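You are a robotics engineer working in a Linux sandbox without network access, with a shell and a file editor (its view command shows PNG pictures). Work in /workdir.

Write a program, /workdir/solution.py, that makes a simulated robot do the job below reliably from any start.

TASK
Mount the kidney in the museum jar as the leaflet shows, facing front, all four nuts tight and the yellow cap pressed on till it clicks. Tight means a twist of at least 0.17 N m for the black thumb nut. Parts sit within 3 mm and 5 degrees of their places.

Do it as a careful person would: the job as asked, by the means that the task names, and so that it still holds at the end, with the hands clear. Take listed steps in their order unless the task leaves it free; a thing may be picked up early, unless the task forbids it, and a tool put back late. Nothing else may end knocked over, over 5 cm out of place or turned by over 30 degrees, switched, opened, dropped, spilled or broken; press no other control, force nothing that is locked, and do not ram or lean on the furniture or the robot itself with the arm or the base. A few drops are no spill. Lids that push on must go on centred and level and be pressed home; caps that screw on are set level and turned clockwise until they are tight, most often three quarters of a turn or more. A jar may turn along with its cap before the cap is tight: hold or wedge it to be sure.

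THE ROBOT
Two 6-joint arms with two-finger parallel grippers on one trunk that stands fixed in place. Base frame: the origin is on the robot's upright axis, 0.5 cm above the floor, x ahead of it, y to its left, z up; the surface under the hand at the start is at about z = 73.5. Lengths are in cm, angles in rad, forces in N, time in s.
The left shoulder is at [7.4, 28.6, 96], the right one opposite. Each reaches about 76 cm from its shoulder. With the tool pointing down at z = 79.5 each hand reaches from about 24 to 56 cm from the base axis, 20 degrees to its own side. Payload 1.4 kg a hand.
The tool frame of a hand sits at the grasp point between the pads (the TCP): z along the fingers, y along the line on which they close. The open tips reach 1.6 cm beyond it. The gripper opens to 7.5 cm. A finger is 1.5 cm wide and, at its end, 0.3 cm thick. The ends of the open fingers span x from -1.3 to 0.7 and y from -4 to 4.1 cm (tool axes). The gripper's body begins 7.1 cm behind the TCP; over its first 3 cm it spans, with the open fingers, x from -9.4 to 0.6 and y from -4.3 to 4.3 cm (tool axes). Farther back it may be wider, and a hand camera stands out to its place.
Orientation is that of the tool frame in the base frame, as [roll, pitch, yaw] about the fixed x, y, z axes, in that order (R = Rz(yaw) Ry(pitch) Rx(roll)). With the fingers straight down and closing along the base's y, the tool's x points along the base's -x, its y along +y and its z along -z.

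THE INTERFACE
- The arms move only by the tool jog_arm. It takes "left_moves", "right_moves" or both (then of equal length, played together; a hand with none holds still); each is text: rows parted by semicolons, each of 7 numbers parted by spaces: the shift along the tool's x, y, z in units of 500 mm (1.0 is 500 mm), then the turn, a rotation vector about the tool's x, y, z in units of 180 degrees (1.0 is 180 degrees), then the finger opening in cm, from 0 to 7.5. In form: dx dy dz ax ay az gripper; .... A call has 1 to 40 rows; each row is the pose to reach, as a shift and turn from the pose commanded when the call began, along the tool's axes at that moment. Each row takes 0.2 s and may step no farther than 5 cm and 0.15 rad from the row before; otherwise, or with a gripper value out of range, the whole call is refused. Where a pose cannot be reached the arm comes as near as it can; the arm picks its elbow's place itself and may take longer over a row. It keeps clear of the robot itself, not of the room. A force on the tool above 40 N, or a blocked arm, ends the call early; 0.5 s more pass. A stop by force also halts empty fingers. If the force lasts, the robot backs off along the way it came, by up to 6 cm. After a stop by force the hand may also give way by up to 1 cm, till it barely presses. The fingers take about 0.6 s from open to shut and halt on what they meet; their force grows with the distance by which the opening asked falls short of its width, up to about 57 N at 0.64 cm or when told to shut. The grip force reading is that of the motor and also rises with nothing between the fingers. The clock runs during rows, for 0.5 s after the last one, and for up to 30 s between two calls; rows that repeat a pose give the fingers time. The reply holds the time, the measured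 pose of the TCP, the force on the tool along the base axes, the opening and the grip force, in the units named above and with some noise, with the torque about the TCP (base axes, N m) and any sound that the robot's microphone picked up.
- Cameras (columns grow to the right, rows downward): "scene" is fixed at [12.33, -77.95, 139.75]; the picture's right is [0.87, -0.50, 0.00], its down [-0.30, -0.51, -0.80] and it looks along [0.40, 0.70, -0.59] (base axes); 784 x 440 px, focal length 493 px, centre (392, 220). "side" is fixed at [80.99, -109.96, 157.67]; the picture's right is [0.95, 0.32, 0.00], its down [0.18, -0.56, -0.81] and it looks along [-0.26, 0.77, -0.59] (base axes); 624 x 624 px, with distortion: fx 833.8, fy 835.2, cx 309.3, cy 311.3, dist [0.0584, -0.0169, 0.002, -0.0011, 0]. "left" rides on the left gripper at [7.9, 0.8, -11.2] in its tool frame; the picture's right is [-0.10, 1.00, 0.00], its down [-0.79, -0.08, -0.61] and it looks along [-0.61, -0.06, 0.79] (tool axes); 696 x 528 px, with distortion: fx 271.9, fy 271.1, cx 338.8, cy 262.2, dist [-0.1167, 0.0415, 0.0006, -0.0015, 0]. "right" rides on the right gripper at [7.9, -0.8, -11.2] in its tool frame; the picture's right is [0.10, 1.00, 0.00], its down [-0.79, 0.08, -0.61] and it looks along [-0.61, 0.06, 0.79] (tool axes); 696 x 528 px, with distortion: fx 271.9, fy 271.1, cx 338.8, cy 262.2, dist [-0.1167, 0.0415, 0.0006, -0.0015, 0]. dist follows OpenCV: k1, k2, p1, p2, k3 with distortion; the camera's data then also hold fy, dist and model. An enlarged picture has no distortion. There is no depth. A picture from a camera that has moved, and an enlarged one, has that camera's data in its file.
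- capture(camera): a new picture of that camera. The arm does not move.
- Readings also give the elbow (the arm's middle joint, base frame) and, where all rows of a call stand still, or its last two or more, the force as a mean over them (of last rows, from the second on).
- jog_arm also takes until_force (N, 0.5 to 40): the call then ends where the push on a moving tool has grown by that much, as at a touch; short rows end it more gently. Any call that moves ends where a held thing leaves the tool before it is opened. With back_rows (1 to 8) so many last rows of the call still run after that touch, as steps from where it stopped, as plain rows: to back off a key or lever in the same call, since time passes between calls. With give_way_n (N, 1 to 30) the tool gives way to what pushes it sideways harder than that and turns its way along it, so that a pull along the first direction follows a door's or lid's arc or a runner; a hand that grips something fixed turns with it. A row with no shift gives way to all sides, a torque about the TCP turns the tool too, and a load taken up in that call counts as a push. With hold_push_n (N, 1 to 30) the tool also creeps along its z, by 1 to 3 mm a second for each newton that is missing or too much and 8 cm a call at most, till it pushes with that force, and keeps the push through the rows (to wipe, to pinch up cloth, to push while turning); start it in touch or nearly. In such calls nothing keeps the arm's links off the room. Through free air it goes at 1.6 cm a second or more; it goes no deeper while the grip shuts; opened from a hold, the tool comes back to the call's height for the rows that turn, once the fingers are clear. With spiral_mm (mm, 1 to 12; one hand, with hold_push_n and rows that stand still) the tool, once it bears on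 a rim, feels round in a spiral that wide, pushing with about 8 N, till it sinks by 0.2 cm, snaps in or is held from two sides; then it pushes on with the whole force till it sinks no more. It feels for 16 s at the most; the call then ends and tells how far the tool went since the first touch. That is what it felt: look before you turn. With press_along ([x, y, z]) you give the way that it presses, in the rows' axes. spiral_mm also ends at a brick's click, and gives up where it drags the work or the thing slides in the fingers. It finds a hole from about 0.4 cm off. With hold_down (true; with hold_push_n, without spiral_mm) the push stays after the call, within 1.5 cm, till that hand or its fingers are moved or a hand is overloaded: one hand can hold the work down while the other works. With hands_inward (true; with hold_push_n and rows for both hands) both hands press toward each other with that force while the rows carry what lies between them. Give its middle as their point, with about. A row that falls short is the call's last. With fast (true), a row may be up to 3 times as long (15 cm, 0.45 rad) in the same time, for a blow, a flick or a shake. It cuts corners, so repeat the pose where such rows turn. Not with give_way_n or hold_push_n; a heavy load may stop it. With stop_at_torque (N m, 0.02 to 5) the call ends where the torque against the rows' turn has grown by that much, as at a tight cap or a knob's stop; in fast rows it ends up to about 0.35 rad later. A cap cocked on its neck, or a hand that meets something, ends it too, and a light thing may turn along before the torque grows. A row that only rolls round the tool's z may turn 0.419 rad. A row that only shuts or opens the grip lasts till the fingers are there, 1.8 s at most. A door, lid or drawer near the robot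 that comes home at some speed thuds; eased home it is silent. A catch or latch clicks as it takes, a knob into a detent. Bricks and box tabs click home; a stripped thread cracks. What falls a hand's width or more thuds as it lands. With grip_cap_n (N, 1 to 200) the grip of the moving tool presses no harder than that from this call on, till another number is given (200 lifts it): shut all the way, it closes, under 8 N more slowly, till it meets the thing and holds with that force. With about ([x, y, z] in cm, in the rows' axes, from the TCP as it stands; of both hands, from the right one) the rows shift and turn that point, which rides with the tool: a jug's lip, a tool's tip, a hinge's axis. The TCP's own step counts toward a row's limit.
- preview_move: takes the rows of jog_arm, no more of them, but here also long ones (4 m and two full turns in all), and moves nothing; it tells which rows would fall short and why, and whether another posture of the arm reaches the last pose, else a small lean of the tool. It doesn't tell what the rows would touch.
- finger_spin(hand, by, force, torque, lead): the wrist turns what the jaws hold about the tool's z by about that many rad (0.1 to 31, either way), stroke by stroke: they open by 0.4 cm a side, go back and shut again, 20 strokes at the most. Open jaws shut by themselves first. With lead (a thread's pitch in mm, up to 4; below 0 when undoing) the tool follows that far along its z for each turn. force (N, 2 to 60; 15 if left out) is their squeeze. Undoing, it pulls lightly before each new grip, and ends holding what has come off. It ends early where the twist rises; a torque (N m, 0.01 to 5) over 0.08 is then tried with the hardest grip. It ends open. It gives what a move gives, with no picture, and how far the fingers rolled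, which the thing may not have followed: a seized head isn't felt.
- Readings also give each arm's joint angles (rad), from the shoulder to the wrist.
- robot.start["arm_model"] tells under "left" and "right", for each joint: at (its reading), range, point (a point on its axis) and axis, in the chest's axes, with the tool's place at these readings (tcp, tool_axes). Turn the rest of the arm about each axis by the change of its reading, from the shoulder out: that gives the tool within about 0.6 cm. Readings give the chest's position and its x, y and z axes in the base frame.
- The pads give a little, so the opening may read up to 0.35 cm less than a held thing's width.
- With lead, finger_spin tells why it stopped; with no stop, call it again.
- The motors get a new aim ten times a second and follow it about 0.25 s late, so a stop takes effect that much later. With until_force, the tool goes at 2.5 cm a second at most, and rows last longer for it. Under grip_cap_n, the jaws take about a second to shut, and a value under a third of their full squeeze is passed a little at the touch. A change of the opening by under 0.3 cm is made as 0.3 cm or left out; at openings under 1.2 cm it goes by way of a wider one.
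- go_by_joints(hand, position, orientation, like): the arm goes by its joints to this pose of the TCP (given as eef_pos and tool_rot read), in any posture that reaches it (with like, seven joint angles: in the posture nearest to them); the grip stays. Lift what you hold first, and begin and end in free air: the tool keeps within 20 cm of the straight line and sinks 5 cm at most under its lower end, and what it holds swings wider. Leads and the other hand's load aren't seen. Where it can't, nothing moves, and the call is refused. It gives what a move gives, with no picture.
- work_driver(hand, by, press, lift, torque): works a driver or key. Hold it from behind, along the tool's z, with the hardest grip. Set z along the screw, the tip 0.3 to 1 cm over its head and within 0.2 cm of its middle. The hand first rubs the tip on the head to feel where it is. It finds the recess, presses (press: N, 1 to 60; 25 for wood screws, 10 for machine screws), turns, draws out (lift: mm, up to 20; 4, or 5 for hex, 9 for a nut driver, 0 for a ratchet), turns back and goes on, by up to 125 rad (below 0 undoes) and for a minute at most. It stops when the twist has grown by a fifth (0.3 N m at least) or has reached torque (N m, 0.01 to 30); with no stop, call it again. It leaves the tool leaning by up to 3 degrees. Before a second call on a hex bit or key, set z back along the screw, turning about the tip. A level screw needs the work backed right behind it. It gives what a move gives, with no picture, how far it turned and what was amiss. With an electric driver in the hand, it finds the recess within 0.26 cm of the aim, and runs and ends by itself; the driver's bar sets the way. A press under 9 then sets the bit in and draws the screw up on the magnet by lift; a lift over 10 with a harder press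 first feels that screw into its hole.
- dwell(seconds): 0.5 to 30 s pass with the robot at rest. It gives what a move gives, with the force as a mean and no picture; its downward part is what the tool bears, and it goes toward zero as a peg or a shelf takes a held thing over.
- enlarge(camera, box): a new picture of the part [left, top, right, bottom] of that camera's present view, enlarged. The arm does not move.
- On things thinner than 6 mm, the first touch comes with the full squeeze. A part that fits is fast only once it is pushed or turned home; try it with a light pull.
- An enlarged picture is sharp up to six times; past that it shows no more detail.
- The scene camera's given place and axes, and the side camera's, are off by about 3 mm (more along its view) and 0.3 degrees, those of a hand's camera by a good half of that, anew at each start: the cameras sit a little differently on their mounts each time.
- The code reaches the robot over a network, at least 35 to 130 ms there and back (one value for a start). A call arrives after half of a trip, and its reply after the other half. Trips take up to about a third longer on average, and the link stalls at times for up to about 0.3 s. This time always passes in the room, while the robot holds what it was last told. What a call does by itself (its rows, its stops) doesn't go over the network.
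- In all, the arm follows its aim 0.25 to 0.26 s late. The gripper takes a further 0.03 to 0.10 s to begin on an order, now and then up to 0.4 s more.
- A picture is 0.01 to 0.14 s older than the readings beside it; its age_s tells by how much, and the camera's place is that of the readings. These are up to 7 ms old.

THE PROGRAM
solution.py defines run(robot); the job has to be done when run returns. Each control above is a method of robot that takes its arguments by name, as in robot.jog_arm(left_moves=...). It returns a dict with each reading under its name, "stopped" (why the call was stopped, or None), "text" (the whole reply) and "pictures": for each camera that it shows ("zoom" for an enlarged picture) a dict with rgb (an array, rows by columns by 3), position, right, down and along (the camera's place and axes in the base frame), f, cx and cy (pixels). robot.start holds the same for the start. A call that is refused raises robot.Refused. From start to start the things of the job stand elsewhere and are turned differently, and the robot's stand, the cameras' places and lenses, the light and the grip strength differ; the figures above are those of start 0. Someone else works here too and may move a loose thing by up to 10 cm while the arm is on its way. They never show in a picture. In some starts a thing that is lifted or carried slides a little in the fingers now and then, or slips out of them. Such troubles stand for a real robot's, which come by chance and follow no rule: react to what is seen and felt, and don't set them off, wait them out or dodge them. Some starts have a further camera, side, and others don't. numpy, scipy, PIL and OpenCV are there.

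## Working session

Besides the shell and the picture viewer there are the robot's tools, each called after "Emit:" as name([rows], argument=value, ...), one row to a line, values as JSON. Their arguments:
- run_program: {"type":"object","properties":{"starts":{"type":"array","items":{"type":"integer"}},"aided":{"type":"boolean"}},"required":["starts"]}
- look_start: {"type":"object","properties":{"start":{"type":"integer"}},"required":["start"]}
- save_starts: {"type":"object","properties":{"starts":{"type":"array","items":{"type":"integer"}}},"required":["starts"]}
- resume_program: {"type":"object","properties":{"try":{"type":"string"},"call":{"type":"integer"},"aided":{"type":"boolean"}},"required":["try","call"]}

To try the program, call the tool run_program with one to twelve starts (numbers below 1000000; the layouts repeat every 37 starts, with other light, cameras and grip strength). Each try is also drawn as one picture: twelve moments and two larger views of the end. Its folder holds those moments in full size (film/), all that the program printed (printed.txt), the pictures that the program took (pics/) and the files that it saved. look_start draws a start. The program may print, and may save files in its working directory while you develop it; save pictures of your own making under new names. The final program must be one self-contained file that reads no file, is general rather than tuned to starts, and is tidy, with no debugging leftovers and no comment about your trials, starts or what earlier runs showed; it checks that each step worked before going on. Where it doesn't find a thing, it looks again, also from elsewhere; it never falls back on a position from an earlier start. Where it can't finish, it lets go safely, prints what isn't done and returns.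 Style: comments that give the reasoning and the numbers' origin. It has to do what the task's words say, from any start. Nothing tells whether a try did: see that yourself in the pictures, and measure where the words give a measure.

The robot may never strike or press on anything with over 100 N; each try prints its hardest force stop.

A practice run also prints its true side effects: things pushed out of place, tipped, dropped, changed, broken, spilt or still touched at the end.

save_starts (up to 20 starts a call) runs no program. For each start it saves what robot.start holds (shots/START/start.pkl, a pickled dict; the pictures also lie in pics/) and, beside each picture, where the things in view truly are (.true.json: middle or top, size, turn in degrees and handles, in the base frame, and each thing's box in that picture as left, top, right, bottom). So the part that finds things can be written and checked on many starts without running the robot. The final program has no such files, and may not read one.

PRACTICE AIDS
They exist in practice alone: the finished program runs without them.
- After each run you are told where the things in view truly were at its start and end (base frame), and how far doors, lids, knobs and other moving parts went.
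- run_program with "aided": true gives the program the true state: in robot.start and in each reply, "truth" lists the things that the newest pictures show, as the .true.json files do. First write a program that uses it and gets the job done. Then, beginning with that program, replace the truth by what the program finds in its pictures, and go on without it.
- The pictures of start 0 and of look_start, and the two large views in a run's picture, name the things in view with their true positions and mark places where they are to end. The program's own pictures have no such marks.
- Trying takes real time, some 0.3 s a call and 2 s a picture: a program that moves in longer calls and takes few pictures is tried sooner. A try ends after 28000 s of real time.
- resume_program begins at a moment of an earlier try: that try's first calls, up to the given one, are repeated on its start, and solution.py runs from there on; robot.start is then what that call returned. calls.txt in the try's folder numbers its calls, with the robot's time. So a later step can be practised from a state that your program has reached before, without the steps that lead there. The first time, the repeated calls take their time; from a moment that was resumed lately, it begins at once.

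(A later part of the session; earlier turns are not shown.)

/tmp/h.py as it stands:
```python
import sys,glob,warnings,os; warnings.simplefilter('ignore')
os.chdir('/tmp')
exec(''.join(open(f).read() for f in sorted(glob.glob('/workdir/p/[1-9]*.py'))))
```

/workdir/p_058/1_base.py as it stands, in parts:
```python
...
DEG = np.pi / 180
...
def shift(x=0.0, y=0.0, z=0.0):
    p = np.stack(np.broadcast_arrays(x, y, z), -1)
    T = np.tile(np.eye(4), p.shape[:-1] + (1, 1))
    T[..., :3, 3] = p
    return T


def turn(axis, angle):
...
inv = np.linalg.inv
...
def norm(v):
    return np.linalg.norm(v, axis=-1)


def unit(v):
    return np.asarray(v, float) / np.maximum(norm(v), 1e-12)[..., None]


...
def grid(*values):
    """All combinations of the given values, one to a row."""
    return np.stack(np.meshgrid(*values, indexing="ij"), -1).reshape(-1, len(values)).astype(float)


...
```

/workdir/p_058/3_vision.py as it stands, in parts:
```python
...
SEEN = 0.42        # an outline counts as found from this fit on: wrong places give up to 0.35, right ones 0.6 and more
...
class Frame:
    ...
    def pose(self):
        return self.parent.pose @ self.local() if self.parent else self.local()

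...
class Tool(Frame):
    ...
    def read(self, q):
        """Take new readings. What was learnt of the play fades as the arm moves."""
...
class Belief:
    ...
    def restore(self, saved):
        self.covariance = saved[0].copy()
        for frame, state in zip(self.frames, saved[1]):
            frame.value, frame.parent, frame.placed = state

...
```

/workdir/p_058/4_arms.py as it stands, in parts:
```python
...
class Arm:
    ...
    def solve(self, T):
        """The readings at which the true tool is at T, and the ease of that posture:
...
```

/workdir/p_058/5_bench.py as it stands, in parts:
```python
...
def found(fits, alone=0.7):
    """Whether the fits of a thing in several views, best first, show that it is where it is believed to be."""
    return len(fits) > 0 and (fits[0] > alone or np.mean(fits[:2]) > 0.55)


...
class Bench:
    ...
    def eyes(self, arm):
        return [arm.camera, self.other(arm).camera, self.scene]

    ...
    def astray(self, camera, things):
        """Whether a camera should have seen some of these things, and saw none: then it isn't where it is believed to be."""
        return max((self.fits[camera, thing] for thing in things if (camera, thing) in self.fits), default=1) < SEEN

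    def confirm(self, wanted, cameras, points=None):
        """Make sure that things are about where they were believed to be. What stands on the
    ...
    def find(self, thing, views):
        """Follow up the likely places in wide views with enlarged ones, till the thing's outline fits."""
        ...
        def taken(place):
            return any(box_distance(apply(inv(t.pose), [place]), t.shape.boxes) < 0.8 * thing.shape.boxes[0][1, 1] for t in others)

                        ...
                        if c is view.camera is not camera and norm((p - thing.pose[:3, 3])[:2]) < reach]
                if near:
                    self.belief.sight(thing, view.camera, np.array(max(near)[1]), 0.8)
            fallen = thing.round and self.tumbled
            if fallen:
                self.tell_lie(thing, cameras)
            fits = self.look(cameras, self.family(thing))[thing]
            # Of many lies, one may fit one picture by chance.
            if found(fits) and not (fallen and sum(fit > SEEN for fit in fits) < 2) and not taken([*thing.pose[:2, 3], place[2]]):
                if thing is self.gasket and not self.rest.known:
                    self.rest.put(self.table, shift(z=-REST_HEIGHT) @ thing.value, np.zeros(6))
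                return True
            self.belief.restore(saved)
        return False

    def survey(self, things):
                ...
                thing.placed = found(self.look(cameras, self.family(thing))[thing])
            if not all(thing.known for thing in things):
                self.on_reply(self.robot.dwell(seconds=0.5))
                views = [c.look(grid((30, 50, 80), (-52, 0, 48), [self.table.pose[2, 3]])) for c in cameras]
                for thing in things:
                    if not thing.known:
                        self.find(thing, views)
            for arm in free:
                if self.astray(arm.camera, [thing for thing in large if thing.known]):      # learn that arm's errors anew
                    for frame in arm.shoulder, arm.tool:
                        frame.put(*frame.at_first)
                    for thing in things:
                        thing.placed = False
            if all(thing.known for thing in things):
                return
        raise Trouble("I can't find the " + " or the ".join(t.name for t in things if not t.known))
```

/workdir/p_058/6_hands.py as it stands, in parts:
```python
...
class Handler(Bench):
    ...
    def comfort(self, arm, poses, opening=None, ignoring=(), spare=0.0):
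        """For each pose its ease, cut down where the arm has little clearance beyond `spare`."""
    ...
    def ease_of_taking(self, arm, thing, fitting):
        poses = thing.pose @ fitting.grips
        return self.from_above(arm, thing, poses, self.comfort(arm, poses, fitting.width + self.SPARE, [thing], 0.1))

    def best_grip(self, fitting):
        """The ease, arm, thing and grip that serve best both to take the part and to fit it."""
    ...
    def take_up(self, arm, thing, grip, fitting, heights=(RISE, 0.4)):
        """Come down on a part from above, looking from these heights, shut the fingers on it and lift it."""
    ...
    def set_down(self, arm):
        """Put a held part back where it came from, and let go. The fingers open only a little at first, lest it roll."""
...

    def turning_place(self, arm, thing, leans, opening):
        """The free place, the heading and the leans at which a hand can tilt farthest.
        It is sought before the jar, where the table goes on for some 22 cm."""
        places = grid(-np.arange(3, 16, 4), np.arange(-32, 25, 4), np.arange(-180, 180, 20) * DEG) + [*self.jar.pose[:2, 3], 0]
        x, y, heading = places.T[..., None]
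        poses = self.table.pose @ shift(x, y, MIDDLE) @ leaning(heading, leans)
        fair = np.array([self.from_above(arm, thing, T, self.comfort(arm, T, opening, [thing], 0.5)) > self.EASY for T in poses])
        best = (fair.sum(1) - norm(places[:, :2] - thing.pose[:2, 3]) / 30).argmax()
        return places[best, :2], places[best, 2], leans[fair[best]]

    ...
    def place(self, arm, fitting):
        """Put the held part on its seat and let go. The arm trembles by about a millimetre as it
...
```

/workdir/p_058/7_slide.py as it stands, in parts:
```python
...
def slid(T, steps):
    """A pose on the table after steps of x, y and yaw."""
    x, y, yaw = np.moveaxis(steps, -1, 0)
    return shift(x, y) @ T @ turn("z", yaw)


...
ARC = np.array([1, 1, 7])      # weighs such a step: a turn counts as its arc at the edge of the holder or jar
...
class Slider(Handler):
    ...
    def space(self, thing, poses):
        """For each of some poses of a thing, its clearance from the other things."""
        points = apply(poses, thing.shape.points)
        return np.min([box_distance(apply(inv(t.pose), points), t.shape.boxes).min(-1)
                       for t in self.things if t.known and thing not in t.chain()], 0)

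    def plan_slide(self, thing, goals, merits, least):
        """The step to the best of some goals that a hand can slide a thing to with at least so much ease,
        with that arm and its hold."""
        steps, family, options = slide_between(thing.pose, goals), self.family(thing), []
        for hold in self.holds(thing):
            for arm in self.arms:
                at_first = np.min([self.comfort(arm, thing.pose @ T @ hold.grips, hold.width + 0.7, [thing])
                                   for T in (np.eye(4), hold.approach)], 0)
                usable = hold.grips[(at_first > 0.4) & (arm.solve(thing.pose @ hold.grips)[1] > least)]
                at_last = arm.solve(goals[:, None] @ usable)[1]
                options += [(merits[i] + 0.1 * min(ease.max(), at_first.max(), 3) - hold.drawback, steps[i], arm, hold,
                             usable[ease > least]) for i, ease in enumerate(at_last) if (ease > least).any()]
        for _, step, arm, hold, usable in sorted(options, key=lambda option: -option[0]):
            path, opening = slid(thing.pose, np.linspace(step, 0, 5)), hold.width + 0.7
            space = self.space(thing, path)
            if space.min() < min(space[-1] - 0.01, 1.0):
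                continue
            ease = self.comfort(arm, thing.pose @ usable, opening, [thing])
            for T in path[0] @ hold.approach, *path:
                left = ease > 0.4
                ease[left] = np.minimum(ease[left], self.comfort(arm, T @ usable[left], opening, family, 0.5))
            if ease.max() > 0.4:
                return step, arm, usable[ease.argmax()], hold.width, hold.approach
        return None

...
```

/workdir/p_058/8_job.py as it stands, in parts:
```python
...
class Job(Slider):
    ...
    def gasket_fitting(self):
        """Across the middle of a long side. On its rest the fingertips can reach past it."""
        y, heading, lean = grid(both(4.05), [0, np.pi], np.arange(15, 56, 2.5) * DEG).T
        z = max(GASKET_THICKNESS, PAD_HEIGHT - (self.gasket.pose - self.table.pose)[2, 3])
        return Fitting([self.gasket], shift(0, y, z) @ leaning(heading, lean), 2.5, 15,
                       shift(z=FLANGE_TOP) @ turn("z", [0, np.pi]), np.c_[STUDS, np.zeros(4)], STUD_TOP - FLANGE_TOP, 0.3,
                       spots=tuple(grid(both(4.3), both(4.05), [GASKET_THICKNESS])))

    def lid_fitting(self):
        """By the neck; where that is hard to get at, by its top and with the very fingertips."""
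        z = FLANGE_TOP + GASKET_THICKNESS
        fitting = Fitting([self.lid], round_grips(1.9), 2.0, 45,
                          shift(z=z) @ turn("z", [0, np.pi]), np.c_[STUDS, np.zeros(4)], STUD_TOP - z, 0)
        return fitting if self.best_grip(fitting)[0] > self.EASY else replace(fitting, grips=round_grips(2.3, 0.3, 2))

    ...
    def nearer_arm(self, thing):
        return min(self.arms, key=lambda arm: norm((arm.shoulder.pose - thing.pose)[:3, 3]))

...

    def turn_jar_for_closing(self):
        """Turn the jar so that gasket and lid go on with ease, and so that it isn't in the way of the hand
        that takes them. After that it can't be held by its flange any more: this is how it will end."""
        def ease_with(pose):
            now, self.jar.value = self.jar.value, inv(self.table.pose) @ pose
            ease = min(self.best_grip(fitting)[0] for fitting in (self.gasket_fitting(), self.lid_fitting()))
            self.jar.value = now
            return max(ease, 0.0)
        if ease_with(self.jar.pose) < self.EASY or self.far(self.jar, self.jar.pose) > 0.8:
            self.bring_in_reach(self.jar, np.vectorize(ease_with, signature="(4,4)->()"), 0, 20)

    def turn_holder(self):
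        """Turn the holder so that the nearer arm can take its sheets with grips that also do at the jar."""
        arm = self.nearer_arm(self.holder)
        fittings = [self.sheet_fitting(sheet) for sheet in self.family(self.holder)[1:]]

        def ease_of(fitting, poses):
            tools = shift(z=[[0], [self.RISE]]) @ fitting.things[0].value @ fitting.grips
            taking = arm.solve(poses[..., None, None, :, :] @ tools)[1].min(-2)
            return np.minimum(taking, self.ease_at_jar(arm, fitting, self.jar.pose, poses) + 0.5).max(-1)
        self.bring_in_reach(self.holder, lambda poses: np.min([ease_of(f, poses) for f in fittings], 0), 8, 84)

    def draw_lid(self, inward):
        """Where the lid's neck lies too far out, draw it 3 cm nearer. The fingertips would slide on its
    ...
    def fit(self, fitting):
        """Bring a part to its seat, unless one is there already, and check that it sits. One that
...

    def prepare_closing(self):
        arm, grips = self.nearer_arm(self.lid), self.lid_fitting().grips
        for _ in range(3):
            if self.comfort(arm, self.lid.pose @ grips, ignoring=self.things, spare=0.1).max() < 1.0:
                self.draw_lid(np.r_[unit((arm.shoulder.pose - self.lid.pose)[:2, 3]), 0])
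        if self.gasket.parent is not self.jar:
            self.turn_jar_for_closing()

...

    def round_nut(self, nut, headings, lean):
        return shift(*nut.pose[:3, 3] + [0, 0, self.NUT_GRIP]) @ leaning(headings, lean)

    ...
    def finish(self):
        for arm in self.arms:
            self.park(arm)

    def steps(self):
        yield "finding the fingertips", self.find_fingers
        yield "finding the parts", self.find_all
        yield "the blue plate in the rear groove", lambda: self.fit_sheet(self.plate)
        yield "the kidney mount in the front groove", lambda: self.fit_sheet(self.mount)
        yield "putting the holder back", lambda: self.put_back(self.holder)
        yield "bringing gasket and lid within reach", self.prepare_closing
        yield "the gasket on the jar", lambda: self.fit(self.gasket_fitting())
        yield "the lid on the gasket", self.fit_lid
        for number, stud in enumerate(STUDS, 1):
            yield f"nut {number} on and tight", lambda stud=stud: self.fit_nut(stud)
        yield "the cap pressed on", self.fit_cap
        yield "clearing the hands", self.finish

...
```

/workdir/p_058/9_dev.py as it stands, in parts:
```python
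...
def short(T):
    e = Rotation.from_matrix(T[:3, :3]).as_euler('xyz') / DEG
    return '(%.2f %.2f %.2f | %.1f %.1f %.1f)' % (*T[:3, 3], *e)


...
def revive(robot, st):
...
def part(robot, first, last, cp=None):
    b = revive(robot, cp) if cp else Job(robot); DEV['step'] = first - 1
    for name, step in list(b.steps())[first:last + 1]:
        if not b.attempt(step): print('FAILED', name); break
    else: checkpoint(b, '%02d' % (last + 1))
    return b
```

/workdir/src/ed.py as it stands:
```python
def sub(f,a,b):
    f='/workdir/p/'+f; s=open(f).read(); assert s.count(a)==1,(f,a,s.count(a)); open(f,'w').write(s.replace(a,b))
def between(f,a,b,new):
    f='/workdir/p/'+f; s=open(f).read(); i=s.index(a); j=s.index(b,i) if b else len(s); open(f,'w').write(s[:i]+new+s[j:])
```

```bash
cd /workdir && ./L 058.100 'STEP 1' xxxx 190 | sed -n 8,50p; grep -n "^def guesses" -B2 -A75 p/3_vision.py
```

```text
[20 107s] guess 18.0s lid r(62 1 0.64) s(62 1 0.45) r(84 -2 0.73) r(37 -4 0.35) l(62 2 0.13) s(37 -5 0.33) s(61 5 0.34)
[24 116s] o004 3.4s l:-0.02 r:0.92 s:0.88 lid (61.99 0.95 -0.00 | -0.0 0.0 -165.5) d1.78
[24 119s] guess 2.4s cap r(45 -11 0.74) s(45 -12 0.69) r(85 29 0.76) l(86 15 0.74) l(79 22 0.93) l(39 -10 0.86) r(92 26 0.62)
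[28 127s] o005 4.2s l:0.00 r:0.98 s:0.98 cap (45.23 -10.91 0.00 | 0.0 -0.0 180.0) d0.56
[28 130s] guess 3.2s nut r(40 -9 0.93) s(40 -9 0.91) r(33 33 0.71) s(33 33 0.71) r(39 1 0.88) s(39 1 0.86) s(49 -1 0.84)
[32 139s] o006 4.8s l:0.00 r:0.88 s:0.88 nut (40.06 -8.43 0.00 | -0.0 0.0 -180.0) d0.70
[32 144s] guess 5.3s nut r(33 33 0.72) s(33 33 0.71) r(39 1 0.88) s(39 1 0.86) s(49 -1 0.84) s(58 10 0.73) r(48 -1 0.87)
[36 159s] o007 10.1s l:0.02 r:0.07 s:0.08 nut (32.77 33.54 0.00 | 0.0 0.0 -180.0) d0.00
[40 168s] o008 5.0s l:-0.02 r:0.90 s:0.92 nut (38.95 1.96 -0.00 | -0.0 -0.0 -180.0) d1.16
[40 172s] guess 4.4s nut r(33 33 0.71) s(33 33 0.71) s(49 -1 0.84) s(58 10 0.72) r(48 -1 0.80) l(33 34 0.52) l(50 43 0.72)
[44 180s] o009 4.5s l:0.03 r:0.08 s:0.15 nut (32.77 33.54 0.00 | 0.0 0.0 -180.0) d0.00
[48 187s] o010 2.4s l:-0.00 r:0.91 s:0.94 nut (48.45 -0.42 -0.00 | -0.0 0.0 180.0) d0.36
[48 191s] guess 3.8s nut s(33 33 0.71) r(32 33 0.73) s(58 10 0.72) l(33 34 0.52) l(50 43 0.72) r(58 11 0.53) s(39 1 0.60)
[52 205s] o011 10.1s l:0.02 r:0.12 s:0.12 nut (32.68 33.51 0.00 | 0.0 0.0 -180.0) d0.00
[56 216s] o012 6.6s l:-0.03 r:0.04 s:-0.01 nut (58.20 10.86 0.00 | 0.0 0.0 -180.0) d0.00
[60 224s] o013 4.9s l:-0.08 r:0.49 s:0.44 nut (49.66 11.00 0.00 | 0.0 0.0 -180.0) d1.41
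[64 230s] o014 2.2s l:0.03 r:0.03 s:0.08 nut (40.39 35.35 0.00 | 0.0 0.0 -180.0) d0.00
[68 235s] o015 1.7s l:-0.02 r:0.90 s:0.92 nut (39.02 1.94 -0.00 | -0.0 0.0 -180.0) d1.35
[74 243s] guess 1.6s nut l(47 29 0.83) s(58 10 0.73) s(49 9 0.74) s(40 0 0.72) s(33 33 0.71) r(48 9 0.63) r(58 11 0.53)
[77 246s] o016 0.5s l:0.57 s:- nut (46.77 26.83 0.00 | -0.0 -0.0 180.0) d2.24
[81 254s] o017 4.6s l:0.04 r:0.02 s:-0.03 nut (59.15 11.00 0.00 | 0.0 0.0 -180.0) d0.00
[85 263s] o018 4.9s l:0.68 r:-0.15 s:0.47 nut (48.48 10.93 0.00 | 0.0 0.0 180.0) d1.96
[87 266s] o019 0.3s s:0.35 nut (31.81 35.53 -0.00 | -0.0 -0.0 180.0) d2.50
[89 270s] o020 0.3s s:-0.02 nut (40.67 34.33 0.00 | 0.0 0.0 -180.0) d0.00
[95 281s] guess 4.7s nut s(39 0 0.53) s(48 9 0.68) s(58 11 0.65) r(39 0 0.45) s(48 -2 0.48) r(40 -10 0.64) l(48 8 0.58)
[99 290s] o021 5.5s l:0.15 r:-0.09 s:0.00 nut (47.95 8.72 0.00 | 0.0 0.0 -180.0) d0.00
[103 299s] o022 4.7s l:0.07 r:0.04 s:-0.04 nut (57.28 9.39 0.00 | 0.0 0.0 -180.0) d0.00
[107 306s] o023 3.5s l:0.02 r:-0.19 s:0.06 nut (77.98 9.74 0.00 | 0.0 0.0 -180.0) d0.00
[110 311s] o024 1.3s r:0.22 s:0.00 nut (32.37 32.72 0.00 | 0.0 0.0 -180.0) d0.00
[114 317s] o025 2.8s l:0.02 r:-0.10 s:0.03 nut (40.54 35.08 0.00 | 0.0 0.0 -180.0) d0.00
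[114 317s] TROUBLE I can't find the nut
[121 328s] o026 3.4s l:-0.01 r:0.98 s:0.97 gasket (35.15 42.87 1.40 | 0.0 0.0 -82.4) d0.02
[125 342s] o027 10.5s l:0.13/-0.01/0.60 r:0.86/0.80/0.64 s:0.80/0.95/0.80 holder (51.81 44.84 0.00 | 0.0 0.0 -88.7) d0.16; blue p (-0.05 3.62 0.78 | 0.1 0.0 -0.1) d0.00; kidney (-0.04 -2.39 
[129 352s] o028 5.1s l:0.74 r:-0.04 s:-0.05 jar (46.88 18.84 0.00 | -0.0 -0.0 -83.1) d0.29
[133 362s] o029 5.6s l:-0.01 r:0.87 s:0.88 lid (62.25 0.86 0.00 | 0.0 0.0 -165.7) d0.04
[137 369s] o030 3.8s l:0.00 r:0.98 s:0.98 cap (45.44 -11.03 0.00 | 0.0 -0.0 180.0) d0.07
[141 374s] o031 1.6s l:0.01 r:0.87 s:0.90 nut (40.27 -8.58 0.00 | -0.0 0.0 -180.0) d0.01
[145 378s] o032 1.6s l:0.02 r:0.89 s:0.92 nut (39.15 1.83 -0.00 | -0.0 -0.0 -180.0) d0.00
[149 383s] o033 1.3s l:0.03 r:0.91 s:0.93 nut (48.65 -0.57 0.00 | -0.0 0.0 -180.0) d0.01
[153 389s] guess 2.9s nut l(50 43 0.80) s(33 33 0.69) s(59 10 0.71) r(33 33 0.62) s(49 9 0.71) r(58 11 0.54) s(40 1 0.56)
[156 393s] o034 1.1s r:0.06 s:-0.04 nut (34.11 33.46 0.00 | 0.0 0.0 -180.0) d0.00
[160 399s] o035 3.4s l:0.02 r:0.03 s:-0.01 nut (59.00 10.90 0.00 | 0.0 0.0 -180.0) d0.00
[164 406s] o036 2.9s l:0.08 r:0.47 s:0.50 nut (49.53 10.81 0.00 | 0.0 0.0 -180.0) d1.51
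451-
452-
453:def guesses(views, kind, table, centre):
454-    """Likely places of that kind of thing, best first, each as (camera, place, yaw, that camera's own score).
455-    A thing on the table shows alike in every view, unlike its picture on the leaflet; and the kit lies round a centre."""
456-    maps = [likeness(view, kind, table) for view in views]
457-    accord = sum(np.array([cv2.dilate(s, np.ones((4, 4))) for s in scores]) * shown for scores, shown in maps)
458-    accord /= sum(shown for _, shown in maps) + 0.5
459-    accord *= np.exp(-(norm(grid(MAP_X, MAP_Y) - centre) / 50) ** 4).reshape(accord.shape[1:])
460-    found = []
461-    for view, (scores, _) in zip(views, maps):
462-        merit = accord * np.sqrt(scores)
463-        best = merit.max(0)
464-        for i, j in np.argwhere((best == cv2.dilate(best, np.ones((9, 9)))) & (best > 0.01)):
465-            place = np.array([MAP_X[i], MAP_Y[j], table.pose[2, 3] + PATCHES[kind][1]])
466-            found.append((best[i, j], view.camera, place, YAWS[merit[:, i, j].argmax()], scores[:, i, j].max()))
467-    return [f[1:] for f in sorted(found, key=lambda f: -f[0])]
468-
469-
```

```bash
cd /workdir && ./L 058.100 'STEP 0' xxxx 250 | sed -n 1,10p; ./m 058.100 3 520 'o001*' 'o002*' 'o003*'; sed -n '/^class Belief/,/^MAP_X\|^# ----/p' p/3_vision.py
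```

```text
[0 0s] ===== STEP 0 finding the fingertips clock 0 MB 89
[1 2s] fingers [np.float64(0.9635868756409672)] [ 7.74 0.94 -11.43]
[2 3s] fingers [np.float64(0.9898414822866873)] [ 8.08 -0.79 -11.48]
[2 3s] ===== STEP 1 finding the parts clock 0 MB 105
[8 11s] guess 2.0s gasket s(35 42 0.76) r(35 43 0.32) r(84 -0 0.36) l(33 43 0.12) s(32 39 0.36) s(35 37 0.36) l(35 43 0.08)
[12 26s] o001 9.8s l:0.00 r:0.98 s:0.97 gasket (34.00 42.76 1.40 | 0.0 0.0 -81.9) d2.42
[12 30s] guess 3.7s holder r(50 44 0.73) s(51 44 0.46) r(80 25 0.36) r(83 -1 0.37) l(40 40 0.23) l(37 40 0.22) s(46 44 0.18)
[16 57s] o002 22.1s l:0.15/-0.01/0.60 r:0.85/0.83/0.67 s:0.80/0.95/0.79 holder (51.33 44.72 0.00 | 0.0 0.0 -88.4) d1.39; blue p (-0.06 3.63 0.78 | 0.1 0.0 -0.1) d0.07; kidney (-0.05 -2.40 0.78 | 1.5 0.0 -0.0) d0.06
[16 66s] guess 8.8s jar l(45 18 0.45) r(52 18 0.42) r(50 18 0.43) l(45 16 0.37) r(46 18 0.22) s(26 -20 0.38) s(50 14 0.23)
[20 89s] o003 17.0s l:0.72 r:-0.03 s:-0.02 jar (46.66 18.84 -0.00 | -0.0 -0.0 -82.7) d1.03
class Belief:
    def __init__(self):
        self.frames = []
        self.covariance = np.zeros((0, 0))
        self.random = np.random.default_rng(0)
        self.evidence = 0.0        # how much the outlines explained of the last pictures

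    def save(self):
        return self.covariance.copy(), [(f.value, f.parent, f.placed) for f in self.frames]

    def restore(self, saved):
        self.covariance = saved[0].copy()
        for frame, state in zip(self.frames, saved[1]):
            frame.value, frame.parent, frame.placed = state

    def move(self, step):
        for frame in self.frames:
            frame.move(step[frame.slots])

    def hidden(self, eye, points):
        """Which points have a solid between them and the eye."""
        if len(points) > 4000:
            return np.concatenate([self.hidden(eye, part) for part in np.array_split(points, len(points) // 2000)])
        out = np.zeros(len(points), bool)
        for frame in self.frames:
            if frame.known and frame.shape and len(points):
                planes = (np.vstack(frame.shape.solids) @ inv(frame.pose)).astype(np.float32)
                starts = np.cumsum([0] + [len(s) for s in frame.shape.solids[:-1]])
                rate = planes[:, :3] @ (points - eye).astype(np.float32).T + np.float32(1e-9)
                # Solids count 0.1 mm smaller, so that they don't hide their own edges.
                cut = -(planes[:, :3] @ eye + planes[:, 3] + 0.01).astype(np.float32)[:, None] / rate
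                enters = np.maximum.reduceat(np.where(rate < 0, cut, 0), starts).clip(0, None)
                leaves = np.minimum.reduceat(np.where(rate > 0, cut, 1), starts).clip(None, 1)
                out |= ((0 < enters) & (enters < leaves)).any(0)
        return out

    def slopes(self, mover, watcher, points, directions):
        """How far points on one frame move along directions, as seen from another, with each number."""
        J = np.zeros((len(points), len(self.covariance)))
        for frame in set(mover.chain()) ^ set(watcher.chain()):
            W = frame.pose
            local = np.c_[directions @ W[:3, :3], np.cross(points - W[:3, 3], directions) @ W[:3, :3]]
            J[:, frame.slots] = local @ frame.twists() * (1 if frame in mover.chain() else -1)
        return J

    def measure(self, slopes, misses, spread):
        """Take in measurements, each good to `spread`, that exceed what was believed by `misses`."""
        PJ = self.covariance @ slopes.T
        gain = PJ @ inv(slopes @ PJ + np.eye(len(slopes)) * spread ** 2)
        self.move(gain @ misses)
        self.covariance = self.covariance - gain @ PJ.T

    def sight(self, thing, camera, place, spread):
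        """Take in that a thing's upright axis passes within `spread` cm of the line of sight to a place."""
        point = np.r_[thing.pose[:2, 3], place[2]]
        across = np.linalg.svd([place - camera.pose[:3, 3]])[2][1:]
        self.measure(self.slopes(thing, camera, np.array([point, point]), across), across @ (place - point), spread)

    def doubt(self, mover, watcher, points=((0, 0, 0),)):
        """The widest standard deviation of points on one frame, as seen from another."""
        widest = 0
        for point in apply(mover.pose, points):
            J = self.slopes(mover, watcher, np.tile(point, (3, 1)), np.eye(3))
            widest = max(widest, np.linalg.eigvalsh(J @ self.covariance @ J.T)[-1])
        return np.sqrt(widest)

    def _hunt(self, A, places, clarity, weight, gone, width, reach):
        """Cross-entropy search, along the ways in which the belief is least sure, for the step that
        lays most points on edges. Steps count in standard deviations; A turns them into pixels."""
        pick = self.random.choice(len(weight), 300, p=weight / weight.sum())
        _, sizes, ways = np.linalg.svd(A[pick], full_matrices=False)
        ways = ways[:max(1, min(10, (sizes > 0.4 * np.sqrt(len(pick))).sum()))]
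        pixels = np.arange(-reach - 1, reach + 2)
        moves = (A[pick] @ ways.T).astype(np.float32)
        blurs = np.geomspace(max(reach / 9, 1.5), 1.3, 9)
        tables = [np.pad((clarity[pick, :, None] * np.exp(-0.5 * ((places[pick, :, None] - pixels[1:-1]) / blur) ** 2))
                         .max(1), ((0, 0), (1, 1))).astype(np.float32).ravel() for blur in blurs]
        rows = np.arange(len(pick)) * len(pixels)
        found = []
        for start in width * np.array([0.3, 0.7, 1.0, 1.4])[:2 + 2 * (reach > 20)]:
            middle, root = np.zeros(len(ways)), np.eye(len(ways)) * start
            for table in tables:
                steps = middle + self.random.standard_normal((800, len(ways))) @ root.T
                at = (steps.astype(np.float32) @ moves.T + (reach + 1.5)).clip(0, len(pixels) - 1).astype(np.int32)
                score = table[rows + at].sum(1) - 0.4 * ((steps + ways @ gone) ** 2).sum(1)
                best = steps[np.argsort(-score)[:40]]
                middle = best[:12].mean(0)
                root = np.linalg.cholesky(np.atleast_2d(np.cov(best.T)) + 0.12 * root @ root.T)
            found.append((score.max(), middle @ ways))
        return max(found, key=lambda f: f[0])[1]

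    def _fit(self, pairs, widths, moved):
        """Lay outlines, given as (view, thing), on their pictures, searching so many standard deviations
        wide in turn. `moved` is how far the mean has come already from where the covariance was centred.
        Returns that anew, and for each outline its fit (0 by chance, 1 at best) and its weight."""
        n = len(moved)
        root = np.linalg.cholesky(self.covariance + 1e-12 * np.eye(n))
        gone, information = np.linalg.solve(root, moved), np.eye(n)
        for width in widths:
            outlines = [o for o in (Outline(*pair) for pair in pairs) if len(o.points) >= 12]
            if not outlines:
                break
            A = np.vstack([o.slopes() for o in outlines]) @ root
            doubt = np.percentile(norm(A), 95) * width
            reach = int(np.clip(2.5 * doubt, 10, 120))
            for o in outlines:
                o.search(reach)
            places, clarity, pixel_size = (np.concatenate([getattr(o, name) for o in outlines])
                                           for name in ("places", "clarity", "pixel_size"))
            # Errors along an outline hang together: count it as 40 free points at most, each good
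            # to 0.6 pixels and to 0.15 mm of the shape.
            weight = np.concatenate([o.weight * min(1, 40 / o.weight.sum()) for o in outlines])
            worth = weight / (0.6 ** 2 + (0.015 / pixel_size) ** 2)
            step = self._hunt(A, places, clarity, weight, gone, width, reach) if doubt > 1.5 else np.zeros(n)
            for blur in np.geomspace(2.2, 0.9, 8):
                way, trust = nearest_edge(places, clarity, A @ step, np.hypot(blur, 0.012 / pixel_size)[:, None])
                weighted = A.T * (worth * trust)
                information = weighted @ A + np.eye(n)
                step = step + np.linalg.solve(information, weighted @ way - step - gone)
            self.move(root @ step)
            gone += step
        self.covariance = root @ np.linalg.solve(information, root.T)
        return root @ gone, {(o.view, o.thing): (np.average(o.matches(), weights=o.weight), o.weight.sum())
                             for o in outlines}

    def _fit_in_turn(self, views, things):
        """Fit things to one picture after the other, searching wider while an outline fits badly,
        then all outlines that did fit together."""
        prior, moved, fits = self.covariance.copy(), np.zeros(len(self.covariance)), {}
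        for view in views:
            before, tries = self.save(), []
            for width in 1, 2, 4:
                self.restore(before)
                step, found = self._fit([(view, thing) for thing in things], (width, 0.3, 0), np.zeros_like(moved))
                tries.append((sum(fit * np.sqrt(weight) for fit, weight in found.values()) / width ** 0.15,
                              step, found, self.save()))
                if all(fit > 0.65 for fit, _ in found.values()):
                    break
            _, step, found, after = max(tries, key=lambda t: t[0])
            fits.update(found)
            good = any(fit > SEEN for fit, _ in found.values())
            self.restore(after if good else before)
            moved += step * good
        self.covariance = prior
        fits.update(self._fit([pair for pair in fits if fits[pair][0] > SEEN], (0, 0), moved)[1])
        return fits

    def observe(self, views, things):
        """Take in pictures of some things. The first picture can mislead, as of a sheet seen edge on, so
        where they disagree each gets its turn at being first. Returns the fit for each camera and thing."""
        before, tries = self.save(), []
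        for first in range(max(len(views), 1)):
            self.restore(before)
            fits = self._fit_in_turn(views[first:] + views[:first], things)
            tries.append((sum(fit * np.sqrt(weight) for fit, weight in fits.values()), fits, self.save()))
            if all(fit > 0.6 for fit, _ in fits.values()):
                break
        self.evidence, fits, after = max(tries, key=lambda t: t[0])
        self.restore(after)
        return {(view.camera, thing): fit for (view, thing), (fit, _) in fits.items()}


# ---------------------------------------------------------------------------
```

View /workdir/v/m.jpg

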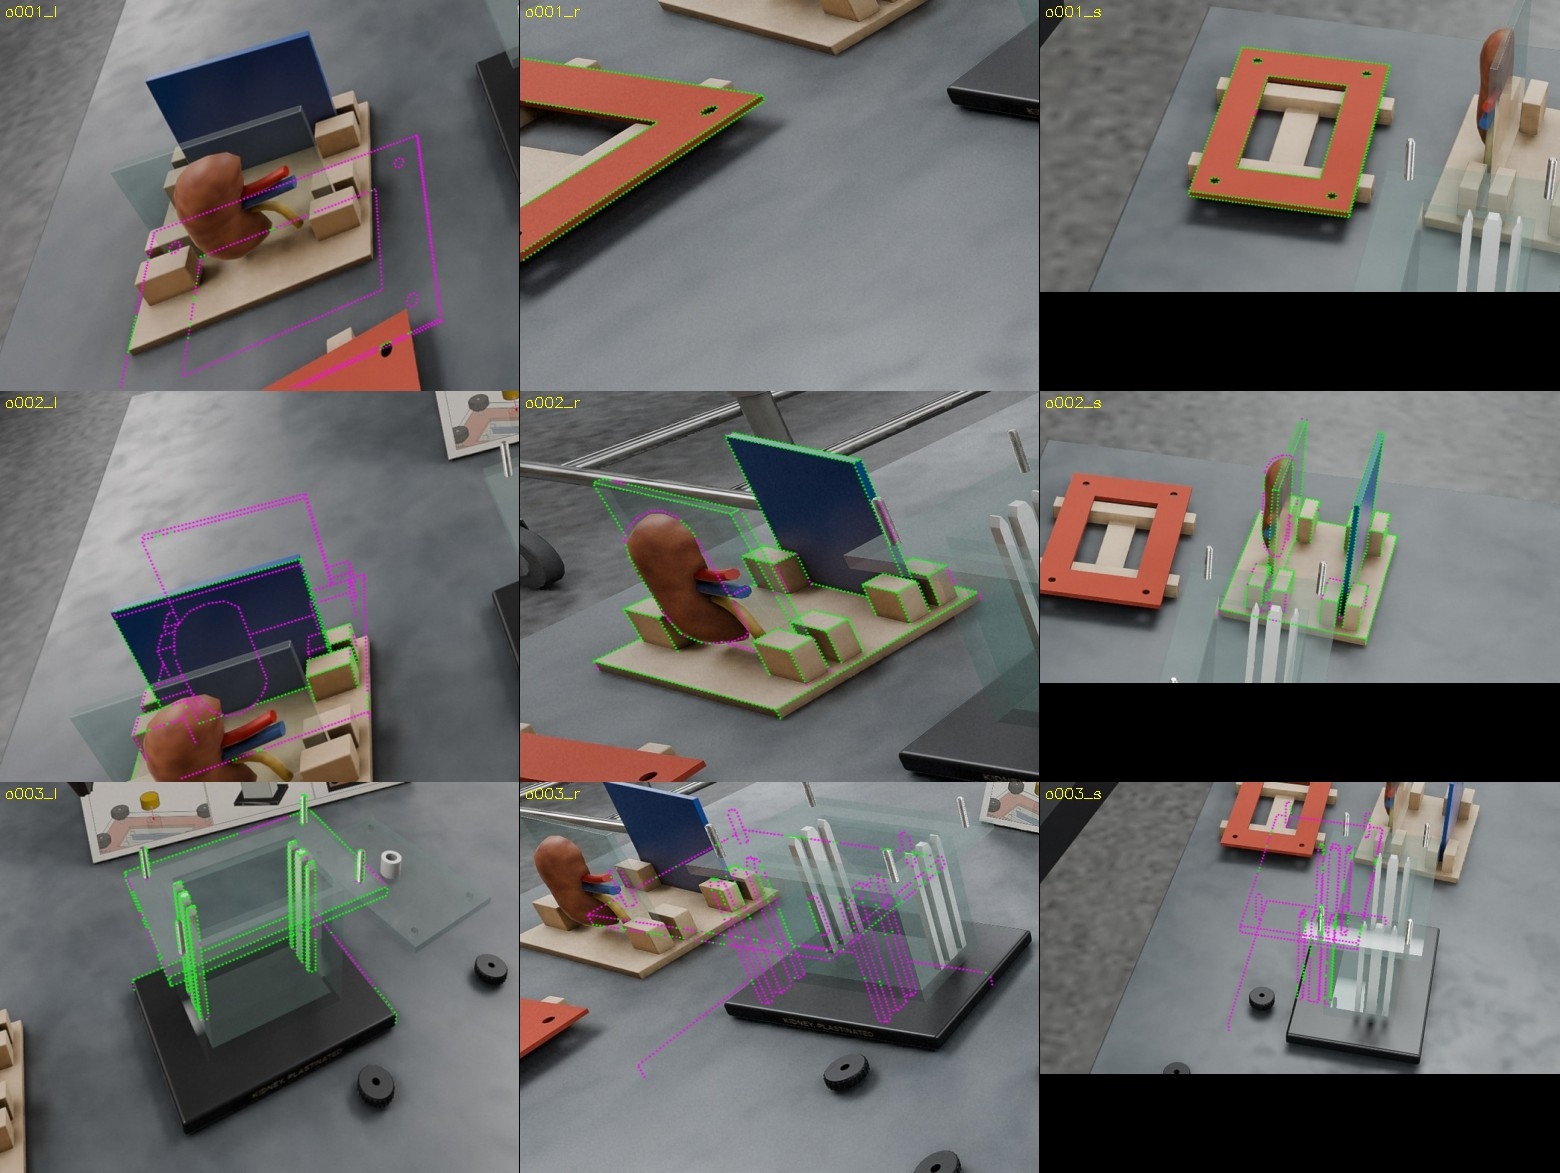

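```bash
cd /workdir && cat > /tmp/e.py <<'E'
import sys; sys.path.insert(0,'src')
from ed import *
sub('5_bench.py','''            if found(fits) and not (fallen and sum(fit > SEEN for fit in fits) < 2) and not taken([*thing.pose[:2, 3], place[2]]):
                if thing is''','''            if found(fits) and not (fallen and sum(fit > SEEN for fit in fits) < 2) and not taken([*thing.pose[:2, 3], place[2]]):
                agreeing = [view for view in views if not self.astray(view.camera, [thing])]
                if len(agreeing) < len(views) and not thing.round:      # a camera that was misled mustn't learn from it
                    self.belief.restore(saved)
                    return self.find(thing, agreeing)
                if thing is''')
sub('5_bench.py','''                if self.astray(arm.camera, [thing for thing in large if thing.known]):      # learn that arm's errors anew
''','''                seen = [t for (c, t), fit in self.fits.items() if c is not arm.camera and fit > SEEN and t in large and t.known]
                if self.astray(arm.camera, seen):      # learn that arm's errors anew
''')
between('8_job.py','    def turn_jar_for_closing(self):','    def turn_holder(self):','')
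between('8_job.py','    def prepare_closing(self):','    def round_nut(','''    def fit_gasket(self):
        self.lay_anew(self.gasket_fitting())
        self.fit(self.gasket_fitting())

    def fit_lid(self):
        arm, grips = self.nearer_arm(self.lid), self.lid_fitting().grips
        for _ in range(3):
            ease = self.comfort(arm, self.lid.pose @ grips, ignoring=self.things, spare=0.1)
            if self.lid.parent is self.table and ease.max() < 1.0:
                self.draw_lid(np.r_[unit((arm.shoulder.pose - self.lid.pose)[:2, 3]), 0])
        self.lay_anew(self.lid_fitting())
        self.fit(self.lid_fitting())

''')
sub('8_job.py','''        yield "bringing gasket and lid within reach", self.prepare_closing
        yield "the gasket on the jar", lambda: self.fit(self.gasket_fitting())
''','''        yield "the gasket on the jar", self.fit_gasket
''')
sub('7_slide.py','''    def plan_slide(self''','''    def lay_anew(self, fitting):
        """Where no grip does both to take a flat part and to fit it, take it in any, and lay it near by where one does."""
        thing, options = fitting.things[0], []
        if thing.parent is not self.table or self.best_grip(fitting)[0] > 0.3:
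            return
        now, steps = thing.value, grid(np.arange(-18, 19, 3), np.arange(-18, 19, 3), np.arange(-60, 61, 20) * DEG)
        goals = slid(shift(z=-now[2, 3]) @ thing.pose, steps[norm(steps * ARC).argsort()])
        goals = goals[(self.space(thing, goals) > 2) & self.on_top(goals[:, :2, 3])]
        for arm in self.arms:
            ease = self.ease_of_taking(arm, thing, fitting)
            grip = fitting.grips[ease.argmax()]
            for goal in goals[(arm.solve(goals @ grip)[1] > 2 * self.EASY) & (ease.max() > 0.1)][:30]:
                thing.value = inv(self.table.pose) @ goal
                if self.ease_of_taking(arm, thing, replace(fitting, grips=grip[None])) > 0.8 * min(ease.max(), 1):
                    options.append((min(self.best_grip(fitting)[0], 2.5) + min(ease.max(), 1), arm, grip, thing.value))
            thing.value = now
        if options:
            merit, arm, grip, T = max(options, key=lambda option: option[0])
            log('lay anew', merit, arm.side, short(now), short(T), len(options))
            self.take_up(arm, thing, grip, fitting)
            self.landings = [(self.table, T)]
            self.set_down(arm)
            self.confirm([thing], self.eyes(arm))

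    def plan_slide(self''')
sub('6_hands.py','''    def turning_place(self, arm, thing, leans, opening):
        """The free place, the heading and the leans at which a hand can tilt farthest.
        It is sought before the jar, where the table goes on for some 22 cm."""
        places = grid(-np.arange(3, 16, 4), np.arange(-32, 25, 4), np.arange(-180, 180, 20) * DEG) + [*self.jar.pose[:2, 3], 0]
''','''    def on_top(self, places):
        """Whether places lie where the kit is spread round the jar: well inside the table's edges, and short of the leaflet."""
        x, y = (places - self.jar.pose[:2, 3]).T
        return (abs(x) < 15) & (-33 < y) & (y < 25)

    def turning_place(self, arm, thing, leans, opening):
        """The free place, the heading and the leans at which a hand can tilt farthest."""
        places = grid(np.arange(34, 53, 3), np.arange(-40, 41, 5), np.arange(-180, 180, 20) * DEG)
        places = places[self.on_top(places[:, :2])]
''')
E
python /tmp/e.py; cat > /tmp/a.py <<'E'
exec(open('/tmp/h.py').read())
def log(*a): print(*a)
class Done(Exception): pass
def tu(s,*a): raise Done
Handler.take_up=tu
for f in '058_start97/cp_07.pkl','045_start60/cp_07.pkl','042_start23/cp_07.pkl':
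    b=revive(None,'/workdir/runs/'+f); t0=time.time()
    try: b.lay_anew(b.lid_fitting())
    except Done: print('go',time.time()-t0)
for f in '058_start97/cp_06.pkl','047_start84/cp_06.pkl':
  b=revive(None,'/workdir/runs/'+f); v=b.gasket.value; r=b.rest.value
  for a in range(0,180,15):
    b.gasket.value=v@turn('z',a*DEG); b.rest.value=r@turn('z',a*DEG); t0=time.time()
    print(a,'%.2f'%b.best_grip(b.gasket_fitting())[0],end='; ')
    try: b.lay_anew(b.gasket_fitting())
    except Done: print('go',time.time()-t0)
E
python /tmp/a.py; python /tmp/tp.py
```

```text
lay anew 2.878641077341406 right (70.90 -9.29 0.00 | 0.0 -0.0 -5.1) (67.90 -27.29 -0.00 | 0.0 -0.0 -25.1) 2
go 1.400022268295288
lay anew 2.914869910919285 right (70.93 -9.61 0.00 | 0.0 -0.0 -5.3) (67.93 -27.61 0.00 | 0.0 -0.0 -25.3) 2
go 1.3120226860046387
lay anew 2.914901663248051 right (70.50 -9.61 -0.00 | 0.0 -0.0 -5.0) (67.50 -27.61 0.00 | 0.0 -0.0 -25.0) 2
go 1.3195197582244873
0 1.04; 15 1.04; 30 1.07; 45 1.23; 60 1.37; 75 1.55; 90 1.58; 105 1.52; 120 1.35; 135 1.22; 150 1.58; 165 1.06; 0 0.62; 15 0.68; 30 0.86; 45 1.16; 60 1.58; 75 2.05; 90 2.53; 105 2.93; 120 2.94; 135 2.94; 150 2.91; 165 2.01; 047_start83/cp_09.pkl [59.72  1.95] [(array([46., 10.]), -100, 12, array([-34.,  44.])), (array([ 52., -30.]), -80, 15, array([-34.,  50.]))] 7.642845153808594
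047_start84/cp_09.pkl [52.4   1.01] [(array([46., 20.]), 40, 13, array([-28.,  44.])), (array([ 40., -30.]), -60, 15, array([-34.,  50.]))] 13.273998260498047
047_start85/cp_09.pkl [49.04 -7.16] [(array([37.,  5.]), -120, 12, array([-34.,  44.])), (array([ 43., -40.]), -100, 15, array([-34.,  50.]))] 16.154123067855835
050_start6/cp_drop.pkl [55.89  8.85] [(array([43., 20.]), 40, 13, array([-22.,  50.])), (array([ 43., -10.]), -60, 15, array([-34.,  50.]))] 8.76264500617981
```

```bash
cd /workdir && cat > /tmp/e.py <<'E'
import sys; sys.path.insert(0,'src')
from ed import *
sub('6_hands.py','return (abs(x) < 15) & (-33 < y) & (y < 25)','return (-15 < x) & (x < 18) & (-33 < y) & (y < 25)')
sub('7_slide.py','grid(np.arange(-18, 19, 3), np.arange(-18, 19, 3), np.arange(-60, 61, 20) * DEG)','grid(np.arange(-20, 21, 2), np.arange(-24, 25, 3), np.arange(-60, 61, 20) * DEG)')
sub('7_slide.py','[:30]:','[:100]:')
E
python /tmp/e.py; sed -i '/^for f in .058_start97.cp_06/,$d' /tmp/a.py; python /tmp/a.py; cat > t7.py <<'E'
import warnings; warnings.simplefilter('ignore')
def run(robot):
    b=part(robot,0,6); b.finish(); robot.capture(camera='scene')
E
./mk t7.py
```

```text
lay anew 2.878641077341406 right (70.90 -9.29 0.00 | 0.0 -0.0 -5.1) (70.90 -18.29 -0.00 | 0.0 -0.0 -25.1) 48
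go 21.694121599197388
lay anew 2.914869910919285 right (70.93 -9.61 0.00 | 0.0 -0.0 -5.3) (70.93 -18.61 0.00 | 0.0 -0.0 -25.3) 49
go 23.86826205253601
lay anew 2.914901663248051 right (70.50 -9.61 -0.00 | 0.0 -0.0 -5.0) (70.50 -18.61 0.00 | 0.0 -0.0 -25.0) 48
go 22.627558946609497
```

Emit:
run_program(starts=[97,100])

```text
start 97: the program ran to its end; ended at 526 s after 435 calls; force stops 0; side effects: none; picture: runs/059_start97/film.png
truly, at the start (base frame, cm): blue backing plate middle [70.4, 12.3, 81.2], turned -79.0 degrees; kidney mount middle [63.4, 10.9, 81.2], turned -79.0 degrees; red fibre gasket middle [41.8, 16.8, 76.4], turned -87.0 degrees; clear jar lid middle [70.5, -9.5, 76.2], turned 175.0 degrees; black thumb nut middle [33.1, -24.6, 75.5], turned -29.0 degrees; black thumb nut middle [39.9, -36.8, 75.5], turned -15.0 degrees; black thumb nut middle [39.4, -18.7, 75.5], turned 3.0 degrees; black thumb nut middle [54.0, -25.0, 75.5], turned -49.0 degrees; yellow filler cap middle [34.5, -45.8, 75.6], turned -17.0 degrees; museum jar middle [53.3, -11.0, 83.2], turned -96.0 degrees; gasket rest middle [41.8, 16.8, 75.5], turned -87.0 degrees
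truly, at the end (base frame, cm): blue backing plate middle [55.2, -11.3, 82.6], turned -96.0 degrees; kidney mount middle [52.7, -11.0, 82.6], turned -96.0 degrees; red fibre gasket middle [53.3, -10.9, 89.0], turned -96.0 degrees; clear jar lid middle [53.3, -11.0, 90.6], turned 83.0 degrees; black thumb nut middle [33.1, -24.6, 75.5], turned -29.0 degrees; black thumb nut middle [39.9, -36.8, 75.5], turned -15.0 degrees; black thumb nut middle [39.4, -18.7, 75.5], turned 3.0 degrees; black thumb nut middle [54.0, -25.0, 75.5], turned -49.0 degrees; yellow filler cap middle [34.5, -45.8, 75.6], turned -17.0 degrees; gasket rest middle [41.8, 16.8, 75.5], turned -87.0 degrees

start 100: the program ran to its end; ended at 416 s after 373 calls; force stops 0; side effects: none; picture: runs/059_start100/film.png
truly, at the start (base frame, cm): blue backing plate middle [53.4, 44.8, 79.7], turned -88.0 degrees; kidney mount middle [46.3, 44.5, 79.7], turned -88.0 degrees; red fibre gasket middle [33.3, 42.4, 74.9], turned -81.0 degrees; clear jar lid middle [60.9, 0.9, 74.7], turned 15.0 degrees; black thumb nut middle [41.9, 13.3, 74.0], turned -1.0 degrees; black thumb nut middle [39.1, -8.9, 74.0], turned 22.0 degrees; black thumb nut middle [37.8, 1.5, 74.0], turned 25.0 degrees; black thumb nut middle [47.3, -0.7, 74.0], turned -140.0 degrees; yellow filler cap middle [44.3, -11.3, 74.1], turned -164.0 degrees; gasket rest middle [33.3, 42.4, 74.0], turned -81.0 degrees; museum jar middle [51.0, 18.9, 81.7], turned -82.0 degrees; plate holder middle [49.8, 44.7, 75.0], turned -88.0 degrees; molar tooth middle [64.7, -39.0, 76.6], turned -82.0 degrees; incisor tooth middle [65.5, -44.8, 76.9], turned -82.0 degrees; premolar tooth middle [66.3, -50.5, 76.8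], turned -82.0 degrees
truly, at the end (base frame, cm): blue backing plate middle [52.9, 19.3, 81.1], turned -82.0 degrees; kidney mount middle [50.4, 18.8, 81.1], turned -82.0 degrees; red fibre gasket middle [51.0, 18.9, 87.5], turned 98.0 degrees; clear jar lid middle [51.1, 19.0, 89.1], turned -82.0 degrees; black thumb nut middle [41.9, 13.3, 74.0], turned -1.0 degrees; black thumb nut middle [39.1, -8.9, 74.0], turned 22.0 degrees; black thumb nut middle [37.8, 1.5, 74.0], turned 25.0 degrees; black thumb nut middle [47.3, -0.7, 74.0], turned -140.0 degrees; yellow filler cap middle [44.3, -11.3, 74.1], turned -164.0 degrees; gasket rest middle [33.3, 42.4, 74.0], turned -81.0 degrees; plate holder middle [49.6, 45.0, 75.0], turned -88.0 degrees; museum jar middle [51.0, 18.9, 81.7], turned -82.0 degrees; molar tooth middle [64.7, -39.0, 76.6], turned -82.0 degrees
```

```bash
cd /workdir && ./L 059.100 'STEP 1' guess 110 | sed -n 1,14p; ./L 059.97 'STEP 6' 'guess|lower|inspect' 130 | sed -n 1,14p; echo; for f in runs/04[2-7]*/log.txt runs/058*/log.txt; do awk -v f=$f '/STEP 1 /{s=1} /STEP 2 /{s=0} s && / o0/ && ($0 ~ /[lrs]:(-0|0\.[0-3])/) {n++} END{if(n) printf "%s:%d ", substr(f,6,length(f)-13), n}' $f; done
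```

```text
[2 2s] ===== STEP 1 finding the parts clock 0 MB 104
[12 14s] o001 2.1s l:0.00 r:0.98 s:0.97 gasket (34.03 42.77 1.40 | 0.0 0.0 -81.9) d2.46
[15 18s] o002 0.3s r:0.98 s:0.97 gasket (33.76 42.78 1.40 | 0.0 0.0 -81.8) d1.60
[19 23s] o003 0.8s l:0.90/0.95/0.72 r:0.86/0.82/0.66 s:0.80/0.94/0.79 holder (50.16 44.86 -0.00 | 0.0 0.0 -88.
[23 29s] o004 0.5s l:0.76 r:0.83 s:0.83 jar (51.23 19.18 0.00 | -0.0 -0.0 -82.6) d0.80
[27 36s] o005 0.3s l:0.79 r:0.91 s:0.88 lid (61.02 1.06 0.00 | -0.0 0.0 -165.0) d1.20
[31 40s] o006 0.2s l:0.98 r:0.98 s:0.98 cap (44.39 -10.97 0.00 | 0.0 0.0 180.0) d0.27
[35 45s] o007 0.2s l:0.90 r:0.88 s:0.88 nut (39.20 -8.55 0.00 | -0.0 0.0 -180.0) d0.43
[39 49s] o008 0.2s l:0.93 r:0.92 s:0.94 nut (47.49 -0.45 0.00 | -0.0 0.0 180.0) d0.09
[43 54s] o009 0.2s l:0.92 r:0.90 s:0.93 nut (37.98 1.84 0.00 | -0.0 0.0 -180.0) d0.11
[47 59s] o010 0.2s l:0.89 r:0.88 s:0.95 nut (42.16 13.59 0.00 | -0.0 0.0 -180.0) d0.34
[47 59s] ===== STEP 2 the blue plate in the rear groove clock 37.3 MB 218
[47 65s] plan holder -3.0445203946091803 2.1103870302347687 (array([ 0., 0., 28.]), 'left', '(-5.62 -2.95 3.18
[51 72s] o011 0.3s l:0.85/0.89/0.73 holder (50.19 44.78 -0.00 | 0.0 0.0 -88.0) d0.17; blue p (-0.01 3.62 0.78 
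[317 380s] ===== STEP 6 the lid on the gasket clock 352.9 MB 218
[317 401s] lay anew 2.773802352104269 right (70.85 -9.14 0.00 | 0.0 -0.0 -4.9) (70.85 -21.14 -0.00 | 0.0 -0.0 -24.9) 46
[325 424s] o044 0.5s r:0.58 lid (70.62 -9.16 0.00 | 0.0 -0.0 -4.3) d0.23
[330 429s] o045 0.4s r:0.66 lid (70.39 -9.15 -0.00 | 0.0 -0.0 -4.4) d0.23
[339 437s] shut 1.94
[357 458s] o046 0.2s r:0.81 s:0.80 lid (70.86 -21.06 -0.04 | 0.2 0.1 -25.4) d0.09
[357 458s] grip right 2.802607813747933 (-0.48 -0.66 2.48 | -180.0 52.0 -126.0)
[369 467s] o047 0.1s r:0.79 lid (70.78 -21.07 -0.01 | 0.2 0.0 -25.4) d0.09
[376 472s] o048 0.1s r:0.77 lid (70.80 -21.06 -0.01 | 0.1 0.0 -25.3) d0.02
[379 474s] shut 1.92
[396 505s] o049 1.0s r:0.73/0.78/0.96 l:0.72/0.75/0.94 s:0.92/0.77/0.91 lid (1.30 -0.01 2.09 | 134.2 -27.7 -114.3) d0.15; jar (53.
[403 513s] o050 1.0s r:0.78/0.79/0.96 l:0.76/0.75/0.95 s:0.94/0.76/0.91 lid (1.30 -0.00 2.09 | 134.1 -27.7 -114.3) d0.01; jar (53.
[411 523s] o051 1.1s r:0.72/0.78/0.95 l:0.79/0.71/0.90 s:0.93/0.76/0.91 lid (1.29 0.00 2.09 | 134.2 -27.7 -114.3) d0.01; jar (53.5
[430 541s] o052 1.0s r:0.77/0.88/0.92 l:0.72/0.89/0.76 s:0.78/0.88/0.85 jar (53.53 -10.79 0.00 | -0.0 0.0 -96.6) d0.01; gasket (-0

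042_start23:1 042_start30:1 042_start31:2 043_start70:1 043_start73:1 045_start42:2 045_start47:1 045_start49:8 045_start60:1 045_start67:1 046_start67:1 047_start85:1 047_start90:6 058_start100:94 058_start97:9 
```

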